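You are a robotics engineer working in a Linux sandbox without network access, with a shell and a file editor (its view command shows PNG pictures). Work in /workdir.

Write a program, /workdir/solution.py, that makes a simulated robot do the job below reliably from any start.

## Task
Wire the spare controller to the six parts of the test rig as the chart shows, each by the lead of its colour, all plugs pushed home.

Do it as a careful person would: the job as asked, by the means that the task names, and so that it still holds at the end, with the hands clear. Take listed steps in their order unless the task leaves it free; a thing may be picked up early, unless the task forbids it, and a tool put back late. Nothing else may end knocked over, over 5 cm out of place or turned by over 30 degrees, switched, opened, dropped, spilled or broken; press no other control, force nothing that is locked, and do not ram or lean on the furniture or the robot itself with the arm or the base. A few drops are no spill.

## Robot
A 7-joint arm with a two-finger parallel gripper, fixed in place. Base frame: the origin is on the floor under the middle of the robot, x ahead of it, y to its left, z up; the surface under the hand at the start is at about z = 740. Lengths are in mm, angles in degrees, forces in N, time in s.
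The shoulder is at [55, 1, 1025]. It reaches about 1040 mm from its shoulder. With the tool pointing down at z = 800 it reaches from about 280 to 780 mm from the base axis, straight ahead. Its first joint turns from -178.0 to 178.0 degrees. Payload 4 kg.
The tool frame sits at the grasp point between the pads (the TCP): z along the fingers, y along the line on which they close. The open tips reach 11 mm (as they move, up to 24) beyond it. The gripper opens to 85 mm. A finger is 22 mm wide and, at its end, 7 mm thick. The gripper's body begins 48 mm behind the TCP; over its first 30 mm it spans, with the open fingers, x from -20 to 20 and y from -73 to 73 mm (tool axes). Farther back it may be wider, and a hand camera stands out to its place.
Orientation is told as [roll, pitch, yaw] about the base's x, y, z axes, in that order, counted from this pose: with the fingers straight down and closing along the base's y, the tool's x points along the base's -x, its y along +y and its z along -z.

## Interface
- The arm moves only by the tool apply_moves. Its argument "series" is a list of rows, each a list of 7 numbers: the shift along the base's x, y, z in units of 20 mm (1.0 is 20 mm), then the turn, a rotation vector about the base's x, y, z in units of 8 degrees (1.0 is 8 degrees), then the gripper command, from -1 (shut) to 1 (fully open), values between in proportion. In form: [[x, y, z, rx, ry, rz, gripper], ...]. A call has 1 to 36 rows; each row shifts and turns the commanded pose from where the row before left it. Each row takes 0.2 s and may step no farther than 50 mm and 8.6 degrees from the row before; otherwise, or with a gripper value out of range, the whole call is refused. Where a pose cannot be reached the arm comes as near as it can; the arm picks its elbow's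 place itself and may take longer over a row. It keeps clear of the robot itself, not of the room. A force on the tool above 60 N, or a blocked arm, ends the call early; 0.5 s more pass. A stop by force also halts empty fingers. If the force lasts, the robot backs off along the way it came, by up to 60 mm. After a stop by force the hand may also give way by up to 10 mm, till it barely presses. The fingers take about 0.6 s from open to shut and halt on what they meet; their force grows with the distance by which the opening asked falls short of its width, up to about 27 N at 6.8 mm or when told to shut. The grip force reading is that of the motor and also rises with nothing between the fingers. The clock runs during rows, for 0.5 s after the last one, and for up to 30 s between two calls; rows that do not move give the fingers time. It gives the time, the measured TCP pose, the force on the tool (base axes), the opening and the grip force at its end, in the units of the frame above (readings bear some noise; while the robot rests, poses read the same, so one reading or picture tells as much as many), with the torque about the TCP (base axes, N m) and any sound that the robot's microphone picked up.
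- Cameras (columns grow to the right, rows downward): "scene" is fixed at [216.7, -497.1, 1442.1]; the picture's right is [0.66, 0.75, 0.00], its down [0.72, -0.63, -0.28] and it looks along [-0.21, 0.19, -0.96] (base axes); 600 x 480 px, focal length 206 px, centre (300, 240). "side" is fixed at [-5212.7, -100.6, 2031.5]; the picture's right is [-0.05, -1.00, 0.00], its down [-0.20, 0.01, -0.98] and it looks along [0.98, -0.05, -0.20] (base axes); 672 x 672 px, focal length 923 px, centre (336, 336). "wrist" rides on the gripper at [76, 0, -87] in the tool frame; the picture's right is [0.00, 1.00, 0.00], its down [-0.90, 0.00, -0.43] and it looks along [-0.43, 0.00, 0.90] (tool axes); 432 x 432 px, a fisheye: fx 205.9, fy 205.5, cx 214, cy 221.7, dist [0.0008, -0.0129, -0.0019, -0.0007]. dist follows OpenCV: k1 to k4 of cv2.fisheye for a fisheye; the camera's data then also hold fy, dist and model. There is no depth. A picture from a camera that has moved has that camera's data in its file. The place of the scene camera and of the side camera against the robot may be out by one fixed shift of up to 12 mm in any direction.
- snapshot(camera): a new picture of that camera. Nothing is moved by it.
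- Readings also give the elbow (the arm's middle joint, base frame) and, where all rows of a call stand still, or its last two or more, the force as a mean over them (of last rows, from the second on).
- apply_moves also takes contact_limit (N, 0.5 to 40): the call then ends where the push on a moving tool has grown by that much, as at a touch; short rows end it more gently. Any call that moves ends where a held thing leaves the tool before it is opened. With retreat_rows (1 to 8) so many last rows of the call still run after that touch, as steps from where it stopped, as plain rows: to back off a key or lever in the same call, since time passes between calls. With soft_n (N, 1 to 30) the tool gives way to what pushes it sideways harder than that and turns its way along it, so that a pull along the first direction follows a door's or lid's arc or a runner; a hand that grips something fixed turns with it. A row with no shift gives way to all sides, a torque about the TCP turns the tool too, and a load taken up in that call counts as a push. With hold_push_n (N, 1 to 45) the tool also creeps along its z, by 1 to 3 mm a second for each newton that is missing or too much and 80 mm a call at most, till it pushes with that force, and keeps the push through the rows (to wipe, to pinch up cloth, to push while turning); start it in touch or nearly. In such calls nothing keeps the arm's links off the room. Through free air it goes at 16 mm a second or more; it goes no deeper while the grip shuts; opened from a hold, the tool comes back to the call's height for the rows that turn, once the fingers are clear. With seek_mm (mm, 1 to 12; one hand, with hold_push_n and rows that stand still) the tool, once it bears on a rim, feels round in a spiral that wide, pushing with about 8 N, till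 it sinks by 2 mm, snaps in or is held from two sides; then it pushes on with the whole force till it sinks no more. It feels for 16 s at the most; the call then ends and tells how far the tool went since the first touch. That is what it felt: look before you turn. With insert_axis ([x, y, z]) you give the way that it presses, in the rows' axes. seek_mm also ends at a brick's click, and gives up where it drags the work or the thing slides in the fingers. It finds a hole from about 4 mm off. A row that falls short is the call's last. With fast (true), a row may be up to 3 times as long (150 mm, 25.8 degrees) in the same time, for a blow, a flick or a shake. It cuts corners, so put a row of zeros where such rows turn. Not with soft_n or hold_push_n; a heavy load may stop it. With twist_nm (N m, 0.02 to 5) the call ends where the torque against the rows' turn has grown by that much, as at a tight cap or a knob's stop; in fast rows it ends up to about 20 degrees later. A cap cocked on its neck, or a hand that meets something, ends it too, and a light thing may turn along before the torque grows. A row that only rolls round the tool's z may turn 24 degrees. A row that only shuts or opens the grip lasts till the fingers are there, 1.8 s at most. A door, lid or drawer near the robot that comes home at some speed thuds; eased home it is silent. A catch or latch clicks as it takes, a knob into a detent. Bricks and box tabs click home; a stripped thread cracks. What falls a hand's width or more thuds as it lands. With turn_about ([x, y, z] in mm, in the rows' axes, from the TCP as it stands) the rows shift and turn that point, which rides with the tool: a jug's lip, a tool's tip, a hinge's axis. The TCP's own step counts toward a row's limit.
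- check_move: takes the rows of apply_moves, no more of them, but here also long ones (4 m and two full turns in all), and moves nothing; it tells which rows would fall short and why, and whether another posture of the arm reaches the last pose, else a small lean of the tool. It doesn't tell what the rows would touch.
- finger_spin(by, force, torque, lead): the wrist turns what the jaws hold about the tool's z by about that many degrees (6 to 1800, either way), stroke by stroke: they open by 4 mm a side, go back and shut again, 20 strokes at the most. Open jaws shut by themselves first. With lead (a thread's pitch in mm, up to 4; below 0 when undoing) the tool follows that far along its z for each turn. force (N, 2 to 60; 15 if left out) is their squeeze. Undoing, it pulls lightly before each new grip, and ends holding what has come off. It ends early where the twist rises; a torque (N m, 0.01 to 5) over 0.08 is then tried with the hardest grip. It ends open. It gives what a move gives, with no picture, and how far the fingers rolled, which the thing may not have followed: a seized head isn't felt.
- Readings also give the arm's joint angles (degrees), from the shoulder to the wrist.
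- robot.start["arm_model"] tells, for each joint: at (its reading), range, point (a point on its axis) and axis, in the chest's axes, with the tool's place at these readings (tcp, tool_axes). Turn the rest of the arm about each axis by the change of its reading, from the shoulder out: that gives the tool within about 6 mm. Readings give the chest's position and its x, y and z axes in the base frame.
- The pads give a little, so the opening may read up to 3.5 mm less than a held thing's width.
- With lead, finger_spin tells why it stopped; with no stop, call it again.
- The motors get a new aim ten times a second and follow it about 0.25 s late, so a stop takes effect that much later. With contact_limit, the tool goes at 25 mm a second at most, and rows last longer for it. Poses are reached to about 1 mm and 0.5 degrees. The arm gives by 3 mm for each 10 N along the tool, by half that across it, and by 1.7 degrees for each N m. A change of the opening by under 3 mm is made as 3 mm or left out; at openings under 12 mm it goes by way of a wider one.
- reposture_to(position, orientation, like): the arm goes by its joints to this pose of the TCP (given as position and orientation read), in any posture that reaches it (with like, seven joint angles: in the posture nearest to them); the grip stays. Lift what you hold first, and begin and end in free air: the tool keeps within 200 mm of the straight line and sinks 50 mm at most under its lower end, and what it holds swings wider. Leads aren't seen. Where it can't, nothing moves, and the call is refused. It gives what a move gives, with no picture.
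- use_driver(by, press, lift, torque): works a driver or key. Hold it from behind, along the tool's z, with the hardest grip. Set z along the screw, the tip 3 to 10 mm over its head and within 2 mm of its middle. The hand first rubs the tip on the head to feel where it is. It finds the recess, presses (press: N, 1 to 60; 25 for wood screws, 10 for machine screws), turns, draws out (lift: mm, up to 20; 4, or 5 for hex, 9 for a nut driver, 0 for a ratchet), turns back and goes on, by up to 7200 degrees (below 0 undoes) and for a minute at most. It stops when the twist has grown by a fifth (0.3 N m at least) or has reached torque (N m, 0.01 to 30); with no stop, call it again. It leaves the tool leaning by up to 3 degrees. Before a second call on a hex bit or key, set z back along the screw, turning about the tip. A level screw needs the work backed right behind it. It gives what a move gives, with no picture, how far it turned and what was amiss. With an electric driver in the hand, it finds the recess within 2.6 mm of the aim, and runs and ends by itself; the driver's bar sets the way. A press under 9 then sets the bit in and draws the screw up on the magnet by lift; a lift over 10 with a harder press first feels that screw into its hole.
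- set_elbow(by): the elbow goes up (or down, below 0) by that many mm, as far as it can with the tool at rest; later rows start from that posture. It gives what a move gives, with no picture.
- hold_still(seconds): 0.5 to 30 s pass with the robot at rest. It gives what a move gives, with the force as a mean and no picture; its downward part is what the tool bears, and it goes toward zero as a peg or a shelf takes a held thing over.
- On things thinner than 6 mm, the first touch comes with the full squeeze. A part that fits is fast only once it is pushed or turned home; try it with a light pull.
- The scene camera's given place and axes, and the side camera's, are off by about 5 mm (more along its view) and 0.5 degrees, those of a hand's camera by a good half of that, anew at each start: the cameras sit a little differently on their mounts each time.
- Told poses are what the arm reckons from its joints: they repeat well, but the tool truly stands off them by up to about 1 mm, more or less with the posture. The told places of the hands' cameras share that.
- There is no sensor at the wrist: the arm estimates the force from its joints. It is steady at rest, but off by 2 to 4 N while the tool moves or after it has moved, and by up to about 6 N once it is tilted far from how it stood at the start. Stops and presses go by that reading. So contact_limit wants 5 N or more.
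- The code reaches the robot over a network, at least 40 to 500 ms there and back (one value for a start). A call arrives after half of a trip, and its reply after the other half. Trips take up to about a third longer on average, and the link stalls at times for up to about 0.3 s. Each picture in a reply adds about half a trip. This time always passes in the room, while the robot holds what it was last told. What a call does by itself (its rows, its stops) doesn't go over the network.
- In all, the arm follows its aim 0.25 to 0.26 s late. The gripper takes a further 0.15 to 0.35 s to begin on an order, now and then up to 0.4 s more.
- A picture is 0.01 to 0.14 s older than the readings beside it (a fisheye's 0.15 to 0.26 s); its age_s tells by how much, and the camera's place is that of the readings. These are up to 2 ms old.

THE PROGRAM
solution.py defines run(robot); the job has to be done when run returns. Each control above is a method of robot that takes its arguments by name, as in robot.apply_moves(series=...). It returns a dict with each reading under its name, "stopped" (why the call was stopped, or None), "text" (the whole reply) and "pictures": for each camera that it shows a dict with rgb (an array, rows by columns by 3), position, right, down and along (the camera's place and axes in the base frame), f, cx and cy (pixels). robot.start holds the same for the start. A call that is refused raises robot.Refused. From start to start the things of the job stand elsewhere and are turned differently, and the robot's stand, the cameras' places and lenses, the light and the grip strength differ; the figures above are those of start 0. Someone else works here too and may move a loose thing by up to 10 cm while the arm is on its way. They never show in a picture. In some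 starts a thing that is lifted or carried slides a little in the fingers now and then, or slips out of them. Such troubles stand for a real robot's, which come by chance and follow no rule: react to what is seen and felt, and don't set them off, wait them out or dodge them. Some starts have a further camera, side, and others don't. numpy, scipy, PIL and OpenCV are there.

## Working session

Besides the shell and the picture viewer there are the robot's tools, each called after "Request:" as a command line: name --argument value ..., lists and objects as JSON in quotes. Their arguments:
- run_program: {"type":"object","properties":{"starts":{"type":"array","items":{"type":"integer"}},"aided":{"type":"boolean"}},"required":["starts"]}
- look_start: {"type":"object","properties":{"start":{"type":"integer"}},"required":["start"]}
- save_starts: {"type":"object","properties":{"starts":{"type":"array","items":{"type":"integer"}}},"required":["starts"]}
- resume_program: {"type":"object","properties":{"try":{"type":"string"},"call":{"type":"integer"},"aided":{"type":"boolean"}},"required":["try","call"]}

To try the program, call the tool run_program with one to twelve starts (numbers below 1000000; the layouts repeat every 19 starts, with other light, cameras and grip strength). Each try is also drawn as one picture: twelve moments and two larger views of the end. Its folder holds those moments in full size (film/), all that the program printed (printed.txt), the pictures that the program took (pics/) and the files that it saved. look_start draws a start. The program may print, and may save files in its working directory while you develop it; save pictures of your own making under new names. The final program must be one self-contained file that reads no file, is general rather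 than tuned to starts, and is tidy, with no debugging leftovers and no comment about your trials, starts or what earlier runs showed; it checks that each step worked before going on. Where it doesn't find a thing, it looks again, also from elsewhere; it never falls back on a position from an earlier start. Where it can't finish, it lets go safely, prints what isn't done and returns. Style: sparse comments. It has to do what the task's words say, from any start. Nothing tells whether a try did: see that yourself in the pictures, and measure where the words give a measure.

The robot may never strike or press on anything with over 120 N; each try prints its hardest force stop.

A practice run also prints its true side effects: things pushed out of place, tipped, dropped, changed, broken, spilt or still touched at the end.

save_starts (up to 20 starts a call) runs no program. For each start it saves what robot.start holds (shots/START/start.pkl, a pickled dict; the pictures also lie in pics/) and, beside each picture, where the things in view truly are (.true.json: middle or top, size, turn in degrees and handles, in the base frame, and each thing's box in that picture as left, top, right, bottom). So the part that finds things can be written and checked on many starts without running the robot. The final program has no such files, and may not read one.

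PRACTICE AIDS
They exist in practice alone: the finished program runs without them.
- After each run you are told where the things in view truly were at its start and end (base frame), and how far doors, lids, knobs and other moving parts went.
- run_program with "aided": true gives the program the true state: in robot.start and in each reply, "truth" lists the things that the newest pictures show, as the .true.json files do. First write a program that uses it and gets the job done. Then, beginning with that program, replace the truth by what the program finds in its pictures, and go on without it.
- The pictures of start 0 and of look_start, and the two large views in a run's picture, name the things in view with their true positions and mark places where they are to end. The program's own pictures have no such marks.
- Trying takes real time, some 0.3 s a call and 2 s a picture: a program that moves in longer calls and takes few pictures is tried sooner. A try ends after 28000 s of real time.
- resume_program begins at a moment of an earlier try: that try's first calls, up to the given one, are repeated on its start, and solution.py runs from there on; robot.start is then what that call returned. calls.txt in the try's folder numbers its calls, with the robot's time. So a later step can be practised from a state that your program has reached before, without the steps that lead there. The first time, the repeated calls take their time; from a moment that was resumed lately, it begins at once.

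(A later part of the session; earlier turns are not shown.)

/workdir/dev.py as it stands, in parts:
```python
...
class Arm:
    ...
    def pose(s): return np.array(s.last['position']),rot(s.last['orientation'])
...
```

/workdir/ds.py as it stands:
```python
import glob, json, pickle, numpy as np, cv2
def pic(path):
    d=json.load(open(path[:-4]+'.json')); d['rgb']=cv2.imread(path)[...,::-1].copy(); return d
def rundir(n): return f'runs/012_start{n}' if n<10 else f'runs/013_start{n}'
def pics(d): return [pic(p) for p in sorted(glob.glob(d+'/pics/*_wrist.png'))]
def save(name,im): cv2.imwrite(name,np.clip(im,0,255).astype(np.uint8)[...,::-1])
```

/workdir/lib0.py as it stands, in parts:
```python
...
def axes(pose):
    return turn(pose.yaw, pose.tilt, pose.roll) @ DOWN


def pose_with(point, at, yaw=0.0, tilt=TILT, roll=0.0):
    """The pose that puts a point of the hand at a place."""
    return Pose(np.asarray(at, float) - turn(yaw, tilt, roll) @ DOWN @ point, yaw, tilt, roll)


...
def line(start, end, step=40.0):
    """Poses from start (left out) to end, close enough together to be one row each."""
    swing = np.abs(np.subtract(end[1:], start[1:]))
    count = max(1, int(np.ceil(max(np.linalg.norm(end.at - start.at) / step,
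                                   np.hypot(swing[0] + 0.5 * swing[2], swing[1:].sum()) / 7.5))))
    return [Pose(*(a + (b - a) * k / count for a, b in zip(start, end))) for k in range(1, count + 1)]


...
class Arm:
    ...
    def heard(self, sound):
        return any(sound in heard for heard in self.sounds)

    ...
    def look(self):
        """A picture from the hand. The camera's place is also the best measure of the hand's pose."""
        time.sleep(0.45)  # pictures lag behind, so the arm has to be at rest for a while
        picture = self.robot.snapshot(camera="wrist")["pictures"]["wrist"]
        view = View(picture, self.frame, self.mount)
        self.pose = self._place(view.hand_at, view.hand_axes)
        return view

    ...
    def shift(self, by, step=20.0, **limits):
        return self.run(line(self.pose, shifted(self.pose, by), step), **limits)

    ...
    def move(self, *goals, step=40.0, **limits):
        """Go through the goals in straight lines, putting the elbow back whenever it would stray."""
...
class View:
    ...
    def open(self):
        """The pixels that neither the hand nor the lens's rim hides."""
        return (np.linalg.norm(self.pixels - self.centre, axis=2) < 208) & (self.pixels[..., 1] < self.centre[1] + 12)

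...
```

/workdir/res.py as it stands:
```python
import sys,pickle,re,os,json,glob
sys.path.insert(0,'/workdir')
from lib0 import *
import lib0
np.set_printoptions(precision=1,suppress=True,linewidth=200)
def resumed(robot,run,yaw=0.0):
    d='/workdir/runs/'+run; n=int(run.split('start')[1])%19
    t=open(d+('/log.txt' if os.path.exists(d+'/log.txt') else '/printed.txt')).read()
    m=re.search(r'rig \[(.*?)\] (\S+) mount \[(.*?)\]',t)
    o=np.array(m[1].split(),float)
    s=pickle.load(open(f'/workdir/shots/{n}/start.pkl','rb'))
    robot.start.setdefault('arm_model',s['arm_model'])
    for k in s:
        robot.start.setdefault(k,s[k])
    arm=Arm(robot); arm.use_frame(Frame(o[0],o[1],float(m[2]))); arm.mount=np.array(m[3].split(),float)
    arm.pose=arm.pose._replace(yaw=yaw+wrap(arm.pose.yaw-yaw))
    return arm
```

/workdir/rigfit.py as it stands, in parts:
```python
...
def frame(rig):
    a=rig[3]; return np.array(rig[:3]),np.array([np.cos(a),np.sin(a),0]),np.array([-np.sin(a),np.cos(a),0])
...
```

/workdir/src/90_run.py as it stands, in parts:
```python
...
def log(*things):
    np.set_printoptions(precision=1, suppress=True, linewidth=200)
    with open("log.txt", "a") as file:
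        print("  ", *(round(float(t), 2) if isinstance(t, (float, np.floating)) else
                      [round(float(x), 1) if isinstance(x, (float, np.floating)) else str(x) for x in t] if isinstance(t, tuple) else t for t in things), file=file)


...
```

```bash
cd /workdir && python3 - <<'E'
import re,glob
import numpy as np
for d in sorted(glob.glob('runs/021_start*')):
    t=open(d+'/log.txt').read()
    out=[];g=[]
    for s in re.split(r'\nT ',t)[1:]:
        if 'push' not in s: continue
        L=[l.strip() for l in s.split('\n')]
        h=L[0].split()
        g.append(float([l for l in L if l.startswith('pinch')][0].split()[2]))
        P=[l for l in L if l.startswith('push')][0]
        x=float(re.search(r'\[\s*(\S+)',P)[1])
        S=[l for l in L if l.startswith('seek')]
        out.append(f"{h[1][0]}{x:.0f}"+('' if 'snap' in P else '!'+('S' if S and 'snap' in S[0] else 'X')))
    print(d[-2:],round(np.mean(g)),' '.join(out))
E
grep -E -A9 "T (929.0|991.5|458.1) " runs/021_start21/log.txt | cut -c1-200
```

```text
20 41 g-1 g-0 b-6!X b-1 b-0 w0 w2 o-1 o-0 y-1 y1 r-0 r-1
21 29 w-2 w-2 o-1 o-0 r1 r-4!X r1 b0 b2 g-5!X g-15!S g-13!X g-8!X g-8!X g-6!X g-8!X g-8!X g-8!X g-8!X g-14!X g-2 y-1 y-3
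24 25 g0 g0 b-0 b-0 o1 o-0 w3 w8 y1 y1 r-0 r0
27 37 g1 g0 b0 b-0 o-0 o0 w2 w0 r0 r-1 y-0 y1
28 25 o-2 o-1 w1 w-1 g-1 g1 b-0 b-2 y-0 y-1 r-2 r-7!S
29 26 o0 o2 g0 g1 b1 b-1 w1 w-6!X w0 r0 r0 y1 y1
30 28 o-0 o1 g2 g6 b2 b-1 r-0 r7 y4 y1 w0 w2!X w2
31 24 o-1 o-1 b-2 b-5!S g-1 g-14!S w1!S w-1 y-1 y-1 r-1 r-7!X r-2
32 45 w-0 w-1 o-1 o-1 g-1 g-0 b-1 b-1 r-1 r-2 y-1 y-1
33 41 o-0 o-2 w0 w-14!X w-7!X w-6!X w-2 g-2 g-1 b-1 b-2 y-0 y-2 r0 r-1 o-0
34 42 g-0 g0 o-0 o-0 b-1 b-0 w1 w0 r-1 r-1 y0 y-0
35 39 b-2 b-2 o-2 o-2 g-8!X g-2 g-2 w-1 w-2 r-2 r-2 y-1 y-2
T 458.1 red battery ['red', '[-104.3  434.7    6. ]', 78.0, 0.0] True  hidden []
   close ['red', '[-103.8  434.6    7. ]', 77.8, 1.1] 0.0
   way False 0
   pinch 12.1 28.4 [0.1 0.2 0.5] [ 3.6  0.2 -0.1]
   nose [-13.5   0.4  26.4] ['[-104.7  428.5   28.1]', 77.7, 14.8, -0.1]
   hole battery 0.0 [-0.  -0.3  2.2]
   push [-4.3 -0.5 -2.9] [ 1.9  1.2 -2.5] []
   seek ['[-20.6 366.3  78. ]', 1.0, 12.0, -2.2] None []
   carry failed the plug would not go in None 12.4 ['[-38.4 359.1  82.6]', 0.2, 12.8, -2.9]
   TROUBLE the plug would not go in None []
--
T 929.0 green port 5 ['green', '[-155.8   37.6    6. ]', 85.5, 0.0] True  hidden []
   close ['green', '[-156.    37.7    8. ]', 84.3, -3.8] 0.0
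   way False 0
   pinch 12.1 28.9 [0.2 0.1 0.1] [1.1 0.4 0. ]
   nose [-14.    0.6  26. ] ['[-156.    31.7   27.5]', 84.6, 14.9, -0.1]
   hole port 5 0.0 [-0.   0.1  0.2]
   push [-13.3  -0.5   0.8] [-0.9  0.8 -0.1] []
   seek ['[-26.  -66.1  69. ]', -0.2, 8.0, -1.3] stopped in row 4: it sank and bears again, or is held from two sides; the commanded pose is now the measured one []
   carry failed the plug would not go in None 12.1 ['[-54.9 -66.3  69.6]', -0.2, 8.0, -1.3]
   TROUBLE the plug would not go in None []
--
T 991.5 green port 5 ['green', '[-154.9   40.7    6. ]', 81.6, 0.0] True  hidden []
   close ['green', '[-154.3   41.     7.9]', 81.3, -3.1] 0.0
   way False 0
   pinch 12.1 29.0 [0.5 0.8 1. ] [ 0.8  1.1 -0.5]
   nose [-13.    0.9  26.9] ['[-154.3   35.6   28.6]', 81.2, 15.0, 0.0]
   hole port 5 0.0 [-0.   0.2  0.1]
   push [-7.5 -0.8  0.4] [-0.4  2.1  0.1] []
   seek ['[-23.7 -66.   68.8]', -0.5, 7.8, -1.4] stopped in row 4: it sank and bears again, or is held from two sides; the commanded pose is now the measured one []
   carry failed the plug would not go in None 12.1 ['[-51.8 -66.5  68.9]', -0.5, 7.8, -1.4]
   TROUBLE the plug would not go in None []
```

```bash
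cd /workdir && python3 sv.py runs/021_start33 "[1,2,3,4]" 1.3
```

```text
(no output)
```

View /workdir/v/a.png

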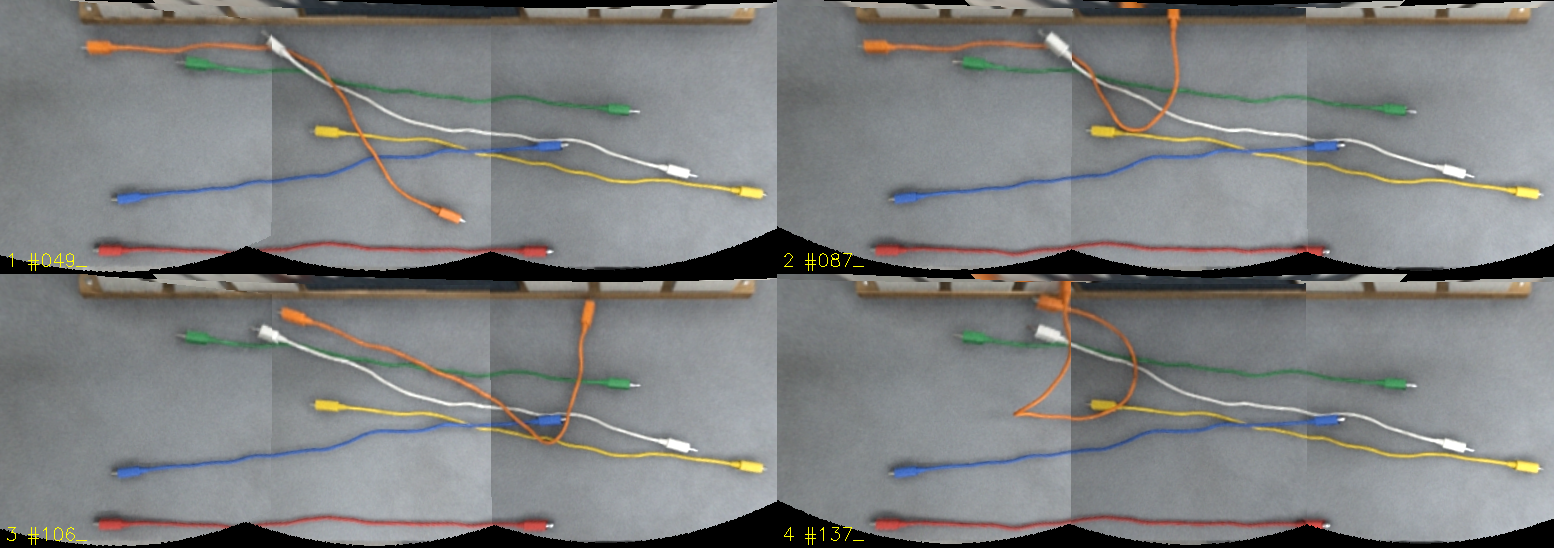

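```bash
cd /workdir && awk '$2>157 && $2<192' runs/021_start33/calls.txt | tr '\n' ';'; grep -A5 "T 157.5" runs/021_start33/log.txt | cut -c1-250; cat pv.py; ls runs/021_start33/pics | sed -n 40,70p | tr '\n' ' '; python3 pv.py runs/021_start33 95 116
```

```text
74 157.5 s apply_moves;75 158.3 s snapshot;76 163.6 s apply_moves;77 164.4 s snapshot;78 165.8 s apply_moves;79 167.5 s apply_moves;80 169.5 s apply_moves;81 176.4 s apply_moves;82 178.3 s apply_moves;83 179.5 s apply_moves;84 181.9 s apply_moves;85 182.7 s snapshot;86 185.3 s apply_moves;87 186.1 s snapshot;88 189.7 s apply_moves;89 190.5 s snapshot;T 157.5 orange igniter ['orange', '[-31.6 411.3   6. ]', 89.4, 0.0] False  hidden []
   drag plan 333 [-109.5  106.4    2.    30.6    4. ] ['[-109.5  106.4   24.6]', 30.6, 0.0, 0.0] ['[-141.6   -9.3   29.3]', 30.6, 0.0, 0.0] [-49.2 323.1   6. ]
   drag at [-1.   1.7  0. ] 0.0
   pinch 2.6 40.6 [0.3 1.  0.4] [1.  1.6 0.7]
   
T 189.7 orange igniter ['orange', '[ -24.1 -223.4    6. ]', -13.4, 0.0] True  hidden []
"""pv.py rundir first last [cols] : wrist pictures -> v/a.png"""
import sys
from ds import *
d=sys.argv[1]; a,b=int(sys.argv[2]),int(sys.argv[3]); c=int(sys.argv[4]) if len(sys.argv)>4 else 4
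F=[p for p in sorted(glob.glob(d+'/pics/*_wrist.png'),key=lambda p:int(p.split('/')[-1].split('_')[0])) if a<=int(p.split('/')[-1].split('_')[0])<=b]
ims=[]
for p in F:
    im=np.ascontiguousarray(np.clip(pic(p)['rgb'][:330]*1.25,0,255).astype(np.uint8)); cv2.putText(im,p.split('/')[-1].split('_')[0],(3,18),0,0.6,(255,255,0),1); ims.append(im)
while len(ims)%c: ims.append(ims[0]*0)
save('v/a.png',np.vstack([np.hstack(ims[i:i+c]) for i in range(0,len(ims),c)]))
078_wrist.png 081_wrist.json 081_wrist.png 087_wrist.json 087_wrist.png 089_wrist.json 089_wrist.png 094_wrist.json 094_wrist.png 097_wrist.json 097_wrist.png 106_wrist.json 106_wrist.png 108_wrist.json 108_wrist.png 111_wrist.json 111_wrist.png 114_wrist.json 114_wrist.png 116_wrist.json 116_wrist.png 118_wrist.json 118_wrist.png 124_wrist.json 124_wrist.png 127_wrist.json 127_wrist.png 129_wrist.json 129_wrist.png 132_wrist.json 132_wrist.png 
```

View /workdir/v/a.png

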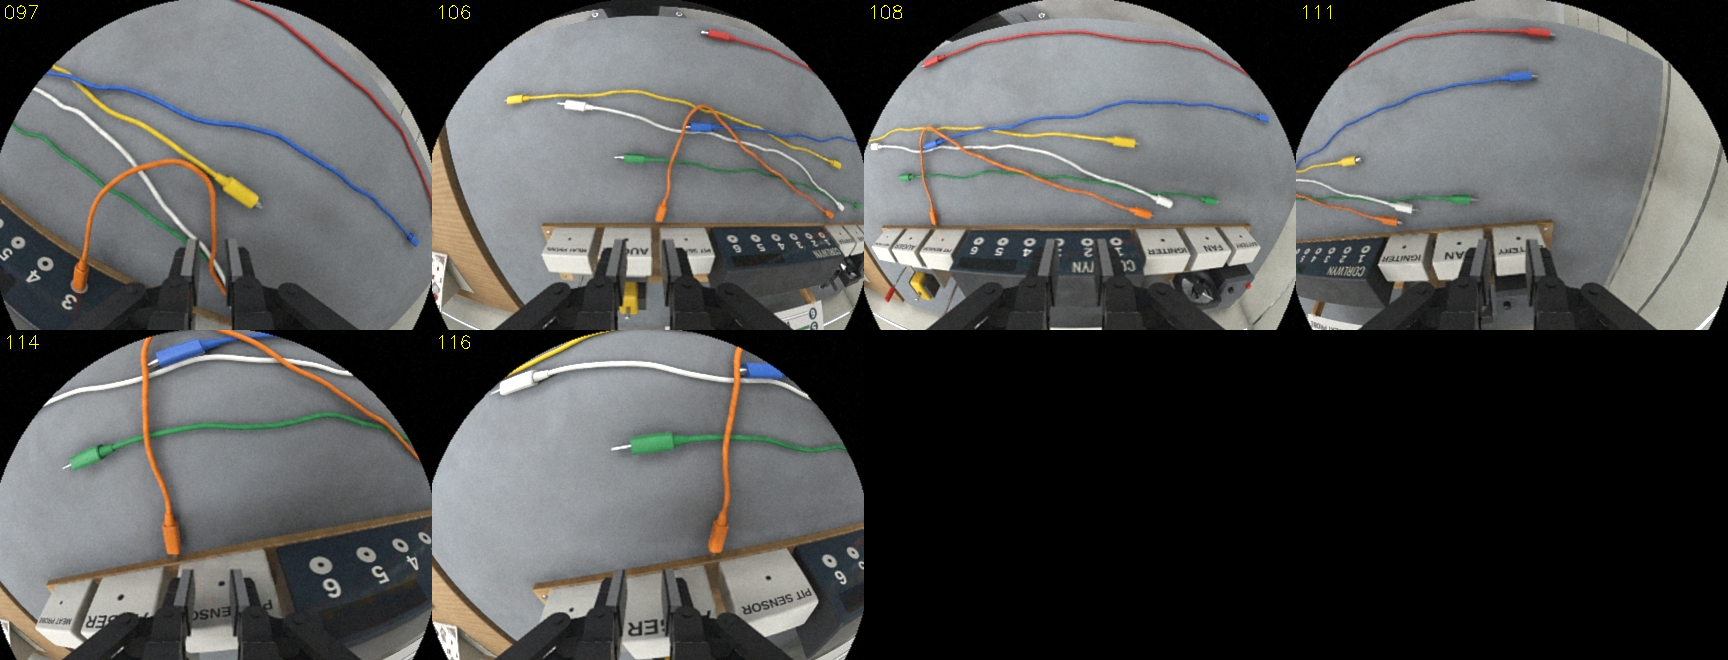

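```bash
cd /workdir && echo 0 > cnt.txt && cat > solution.py <<'E'
import sys
sys.path.insert(0,'/workdir')
from res import *
def run(robot):
    k=int(open('/workdir/cnt.txt').read()); open('/workdir/cnt.txt','w').write(str(k+1))
    arm=resumed(robot,'015_start23'); arm.width=0.0
    arm.look()
    nose=np.array([-13.8,0,27.]); pin=14
    def st(tag):
        print(tag,arm.reading['time_s'],(arm.pose.at+axes(arm.pose)@nose)+[0,187,-45],round(arm.pose.tilt,1),arm.force,arm.sounds,(arm.reading['stopped'] or '')[:40],[t['centre'] for t in arm.reading.get('truth',[]) if t['name']=='green plug' and t['centre'][2]>760])
    d=[-6,6,-10,10][k]
    tipv=nose+axes(arm.pose).T@[pin,0,0]
    def at(x,tilt,yaw=0): return pose_with(tipv,[x,-187,45],yaw,tilt)
    arm.move(at(-5,15+d)); arm.look(); st('d %d'%d)
    arm.shift([36,0,0],step=2,contact_limit=22); st('push')
    if arm.heard('snap'): return
    arm.look()
    tip=arm.pose.at+axes(arm.pose)@tipv; p0=arm.pose
    for dt in (4,8,4,0,-4,-8,-4,0):
        poses=line(arm.pose,pose_with(tipv,arm.pose.at+axes(arm.pose)@tipv,0,15+d+dt))
        arm.run(poses+[poses[-1]]*(10 if dt==4 and len(arm.sounds)==0 else 3),hold_push_n=22,insert_axis=arm.frame.axes[:,0].tolist()); st('rock %d'%dt)
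        if arm.heard('snap'): return
E
```

```text
(no output)
```

Request:
resume_program --try "runs/015_start23" --call 178 --aided true

```text
start 23: the program ran to its end; ended at 316 s after 6 calls; force stops 0; side effects: wire green lead b is still touched; picture: runs/022_start23/film.png
truly, at the start (base frame, mm): blue lead middle [452.0, 369.0, 743.0]; blue plug middle [383.0, 635.0, 746.0], turned 147.0 degrees; blue plug middle [562.0, 121.0, 746.0], turned -50.0 degrees; red lead middle [379.0, 280.0, 743.0]; red plug middle [348.0, 547.0, 746.0], turned -163.0 degrees; red plug middle [361.0, 5.0, 746.0], turned 134.0 degrees; orange lead middle [494.0, 155.0, 743.0]; orange plug middle [486.0, 430.0, 746.0], turned -173.0 degrees; orange plug middle [511.0, -120.0, 746.0], turned -38.0 degrees; yellow lead middle [341.0, 216.0, 743.0]; yellow plug middle [340.0, 492.0, 746.0], turned 9.0 degrees; yellow plug middle [347.0, -60.0, 746.0], turned 147.0 degrees; green lead middle [502.0, 45.0, 743.0]; green plug middle [531.0, 321.0, 746.0], turned -4.0 degrees; green plug middle [474.0, -231.0, 746.0], turned 179.0 degrees; white lead middle [340.0, 185.0, 743.0]
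truly, at the end (base frame, mm): blue lead middle [449.0, 368.0, 744.0]; blue plug middle [561.0, 122.0, 746.0], turned -49.0 degrees; red lead middle [378.0, 280.0, 743.0]; red plug middle [360.0, 6.0, 746.0], turned 69.0 degrees; orange lead middle [480.0, 234.0, 766.0]; orange plug middle [566.0, 377.0, 785.0], turned -91.0 degrees; orange plug middle [566.0, 212.0, 785.0], turned -112.0 degrees; yellow lead middle [341.0, 216.0, 743.0]; yellow plug middle [347.0, -60.0, 746.0], turned 144.0 degrees; green lead middle [474.0, 113.0, 752.0]; green plug middle [555.0, 326.0, 746.0], turned -4.0 degrees; green plug middle [568.0, 3.0, 785.0], turned 61.0 degrees; white lead middle [340.0, 185.0, 743.0]; white plug middle [296.0, -89.0, 746.0], turned -8.0 degrees
d -6 308.8 [-19.7   0.    0.8] 9.0 [-0.9 -2.2 -3.4] []  [[549.0, 3.0, 787.0]]
push 312.6 [-7.9  1.  -0. ] 9.0 [ 0.7  1.1 -3.5] [] stopped in row 13: the force on the tool [[561.0, 3.0, 787.0]]
rock 4 316.1 [-0.7  0.7 -1.1] 13.0 [-22.7  -0.7   3.5] ['snap']  [[568.0, 3.0, 785.0]]
```

Request:
resume_program --try "runs/015_start23" --call 178 --aided true

```text
start 23: the program ran to its end; ended at 325 s after 11 calls; force stops 0; side effects: wire green lead b is still touched; picture: runs/023_start23/film.png
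truly, at the start (base frame, mm): blue lead middle [452.0, 369.0, 743.0]; blue plug middle [383.0, 635.0, 746.0], turned 147.0 degrees; blue plug middle [562.0, 121.0, 746.0], turned -50.0 degrees; red lead middle [379.0, 280.0, 743.0]; red plug middle [348.0, 547.0, 746.0], turned -163.0 degrees; red plug middle [361.0, 5.0, 746.0], turned 134.0 degrees; orange lead middle [494.0, 155.0, 743.0]; orange plug middle [486.0, 430.0, 746.0], turned -173.0 degrees; orange plug middle [511.0, -120.0, 746.0], turned -38.0 degrees; yellow lead middle [341.0, 216.0, 743.0]; yellow plug middle [340.0, 492.0, 746.0], turned 9.0 degrees; yellow plug middle [347.0, -60.0, 746.0], turned 147.0 degrees; green lead middle [502.0, 45.0, 743.0]; green plug middle [531.0, 321.0, 746.0], turned -4.0 degrees; green plug middle [474.0, -231.0, 746.0], turned 179.0 degrees; white lead middle [340.0, 185.0, 743.0]
truly, at the end (base frame, mm): blue lead middle [449.0, 368.0, 744.0]; blue plug middle [561.0, 122.0, 746.0], turned -49.0 degrees; red lead middle [378.0, 280.0, 743.0]; red plug middle [360.0, 6.0, 746.0], turned 69.0 degrees; orange lead middle [480.0, 234.0, 766.0]; orange plug middle [566.0, 377.0, 785.0], turned -91.0 degrees; orange plug middle [566.0, 212.0, 785.0], turned -112.0 degrees; yellow lead middle [341.0, 216.0, 743.0]; yellow plug middle [347.0, -60.0, 746.0], turned 144.0 degrees; green lead middle [474.0, 113.0, 753.0]; green plug middle [555.0, 326.0, 746.0], turned -4.0 degrees; green plug middle [568.0, 3.0, 786.0], turned 0.0 degrees; white lead middle [340.0, 185.0, 743.0]; white plug middle [296.0, -89.0, 746.0], turned -8.0 degrees
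d 6 308.9 [-19.4  -0.5  -1.7] 20.9 [-0.3 -1.3 -2.9] []  [[549.0, 3.0, 783.0]]
push 312.8 [-7.9  0.9 -2.7] 20.1 [ 0.3 -0.6 -3.6] [] stopped in row 14: the force on the tool [[561.0, 3.0, 782.0]]
rock 4 316.2 [-7.2  0.6 -2.3] 25.0 [-21.3  -0.4   7. ] []  [[561.0, 3.0, 782.0]]
rock 8 317.6 [-6.6  0.7 -2.1] 29.0 [-22.8   0.   10.4] []  [[561.0, 3.0, 781.0]]
rock 4 320.5 [-6.   0.6 -3.1] 25.0 [-20.6  -1.5   7. ] []  [[561.0, 3.0, 782.0]]
rock 0 321.9 [-5.8  0.6 -2.9] 21.0 [-22.7  -1.7   7. ] []  [[561.0, 3.0, 783.0]]
rock -4 323.3 [-3.3  0.4 -2.6] 17.0 [-19.4  -2.7   1.8] []  [[564.0, 3.0, 784.0]]
rock -8 324.7 [ 0.3  0.7 -2.2] 13.0 [-22.9  -2.6   5. ] ['snap']  [[568.0, 3.0, 786.0]]
```

```bash
cd /workdir && python3 - <<'E'
import re,glob
import numpy as np
np.set_printoptions(precision=1,suppress=True,linewidth=200)
A=[]
for d in sorted(glob.glob('runs/021_start*')):
    t=open(d+'/log.txt').read(); R=[]
    for s in re.split(r'\nT ',t)[1:]:
        if 'push' not in s: continue
        m=re.search(r"close \['(\w+)', '\[(.*?)\]', (\S+), (\S+)\] (\S+)",s)
        P=[l for l in s.split('\n') if 'push' in l][0]
        R.append((m[1]=='white',float(m[2].split()[2]),float(m[4]),'snap' in P,float(m[5])))
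        if 'snap' not in P: print('   fail',d[-2:],s.split()[0],m[1],R[-1][1:3],re.search(r'hole.*',s)[0],re.search(r'push \[.*?\]',s)[0],re.search(r'nose \[.*?\]',s)[0],'shallow' if 'way True' in s else '')
    R=np.array(R,float); A.append(R); c=R[R[:,0]==0]; w=R[R[:,0]==1]
    print(d[-2:],'z',np.median(c[:,1]),'pitch',c[:,2],'white',w[:,1],w[:,2])
E
```

```text
   fail 20 166.8 blue (7.1, 2.0) hole fan 0.0 [-0.   0.2 -0.1] push [-5.6  0.2 -0.7] nose [-13.3   0.8  29.6] 
20 z 7.0 pitch [4.  0.8 2.  1.  2.4 1.2 1.4 0.7 1.7 1.  1.3] white [6.  7.3] [4.3 1.3]
   fail 21 458.1 red (7.0, 1.1) hole battery 0.0 [-0.  -0.3  2.2] push [-4.3 -0.5 -2.9] nose [-13.5   0.4  26.4] 
   fail 21 774.6 green (10.3, -14.1) hole pit sensor 0.0 [-0.  -0.   0.2] push [-5.1 -0.5 -1.7] nose [-14.8  -2.   27.4] 
   fail 21 841.1 green (8.1, -4.4) hole pit sensor 0.0 [-0.   0.1  0.2] push [-15.4  -1.4   0.3] nose [-14.3  -1.2  25.5] 
   fail 21 929.0 green (8.0, -3.8) hole port 5 0.0 [-0.   0.1  0.2] push [-13.3  -0.5   0.8] nose [-14.    0.6  26. ] 
   fail 21 991.5 green (7.9, -3.1) hole port 5 0.0 [-0.   0.2  0.1] push [-7.5 -0.8  0.4] nose [-13.    0.9  26.9] 
   fail 21 1062.2 green (8.0, -3.3) hole port 5 0.0 [-0.   0.2  0.3] push [-7.9 -0.6  0.3] nose [-13.6   0.5  25.8] 
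   fail 21 1130.0 green (7.9, -3.2) hole port 5 0.0 [-0.   0.1  0.2] push [-5.8 -0.8 -0. ] nose [-13.1   1.2  26.6] 
   fail 21 1197.0 green (7.7, -3.5) hole port 5 0.0 [-0.   0.1  0.2] push [-8.  -0.8  0.2] nose [-13.1  -0.1  26.5] 
   fail 21 1262.3 green (7.6, -3.1) hole port 5 0.0 [-0.   0.2  0.3] push [-7.8 -0.8  0.2] nose [-13.   -0.2  27. ] 
   fail 21 1328.0 green (7.5, -3.2) hole port 5 0.0 [-0.   0.1  0.1] push [-7.7 -0.7  0.3] nose [-13.9   0.6  26.9] 
   fail 21 1392.2 green (7.8, -3.8) hole port 5 0.0 [-0.  0. -0.] push [-7.7 -1.1  0.5] nose [-13.   -0.6  26.6] 
   fail 21 1454.4 green (7.7, -3.3) hole port 5 0.0 [-0.   0.1  0.1] push [-13.5  -0.8   0.3] nose [-13.5  -0.3  25.7] 
21 z 7.6 pitch [  1.8   0.5   0.6   1.1   1.2   1.    0.4 -14.1  -4.4  -3.8  -3.1  -3.3  -3.2  -3.5  -3.1  -3.2  -3.8  -3.3  -4.2   1.2   0.7] white [7.2 6.4] [2.6 3.8]
24 z 6.4 pitch [ 1.3  0.8  0.3  0.9 -0.5  0.4  0.   1.   1.2  0.9] white [6.3 5.9] [3.2 2.4]
27 z 6.75 pitch [-0.5  1.   0.6  0.8  1.3 -0.3  1.1  1.2  0.8  0.2] white [6.3 5.7] [1.9 2.5]
   fail 28 802.0 red (6.0, 1.4) hole battery 24.0 [-0.   0.7 -0.2] push [-7.1 -1.3 -1. ] nose [-13.1  -0.6  27.3] 
28 z 6.75 pitch [ 1.3 -0.1  2.   0.9  1.6  1.6  2.1  0.4  1.2  1.4] white [6.7 6.3] [2.5 2.2]
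   fail 29 696.7 white (5.0, 1.8) hole port 6 0.0 [-0.   0.3  0.6] push [-6.4 -0.8 -2.5] nose [-14.8  -1.1  26. ] 
29 z 6.7 pitch [-0.7  2.   1.6  1.9  1.3  1.4  0.5  1.5  0.7  1.2] white [5.2 5.  4.7] [0.7 1.8 1.3]
   fail 30 723.7 white (6.9, 4.9) hole meat probe 0.0 [-0.   0.1 -0.4] push [ 2.2 -0.5 -2.9] nose [-14.9   0.4  29. ] 
30 z 6.8 pitch [ 1.7  0.8  1.3 -0.3  1.1  4.9  1.4  0.8  1.2  1.1] white [6.3 6.9 7.5] [5.2 4.9 3.8]
   fail 31 285.4 blue (5.8, 0.3) hole fan 0.0 [-0.   0.4 -1. ] push [-5.4  0.3 -1.5] nose [-15.1   0.1  27. ] 
   fail 31 464.1 green (6.2, 1.2) hole port 5 0.0 [-0.   0.1 -0.6] push [-13.6  -0.4   0.6] nose [-14.5  -0.4  26.1] 
   fail 31 513.9 white (5.1, 2.0) hole meat probe 0.0 [-0.   0.2 -0.4] push [ 1.  -1.2 -1.8] nose [-17.8   1.2  28.5] shallow
   fail 31 767.3 red (5.0, 1.2) hole battery 18.0 [-0.   1.5 -0.9] push [-7.4 -1.1  0.2] nose [-15.3  -1.5  25. ] 
31 z 5.9 pitch [0.8 0.3 1.7 0.3 0.7 1.2 0.4 0.2 0.7 1.2 0.8] white [5.1 5.2] [2.  3.3]
32 z 6.25 pitch [-6.6  1.8  1.8  0.9  1.6  1.6  1.   1.6  1.4  1.7] white [6.5 6.3] [3.5 4.7]
   fail 33 339.8 white (6.7, -0.9) hole port 6 0.0 [-0.   0.7 -0.3] push [-14.4  -1.6   0.2] nose [-13.   -0.4  26.8] 
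   fail 33 409.8 white (6.6, -1.1) hole port 6 0.0 [-0.   0.8 -0.4] push [-6.6 -1.6  0. ] nose [-13.7  -0.9  26.4] 
   fail 33 481.5 white (6.7, -0.8) hole port 6 0.0 [-0.   0.7 -0.3] push [-5.8 -1.4 -0. ] nose [-13.3  -1.9  26.8] 
33 z 6.3 pitch [0.4 1.4 2.3 0.8 1.1 2.  0.9 0.9 1.3 1.3 1.7] white [7.5 6.7 6.6 6.7 6.8] [ 3.4 -0.9 -1.1 -0.8 -0.6]
34 z 6.65 pitch [ 1.8  0.1  2.9  2.2  1.3 -0.4  1.3  1.5  1.5  1.3] white [6.8 7. ] [2.8 3.4]
   fail 35 330.0 green (6.8, 0.9) hole pit sensor 0.0 [-0.  0. -0.] push [-7.7 -0.3 -1.4] nose [-14.6  -0.8  26.5] 
35 z 7.1 pitch [0.7 1.5 0.5 0.7 0.9 1.5 2.1 0.6 1.4 1.7 0.8] white [6.9 6.9] [1.4 3.7]
```

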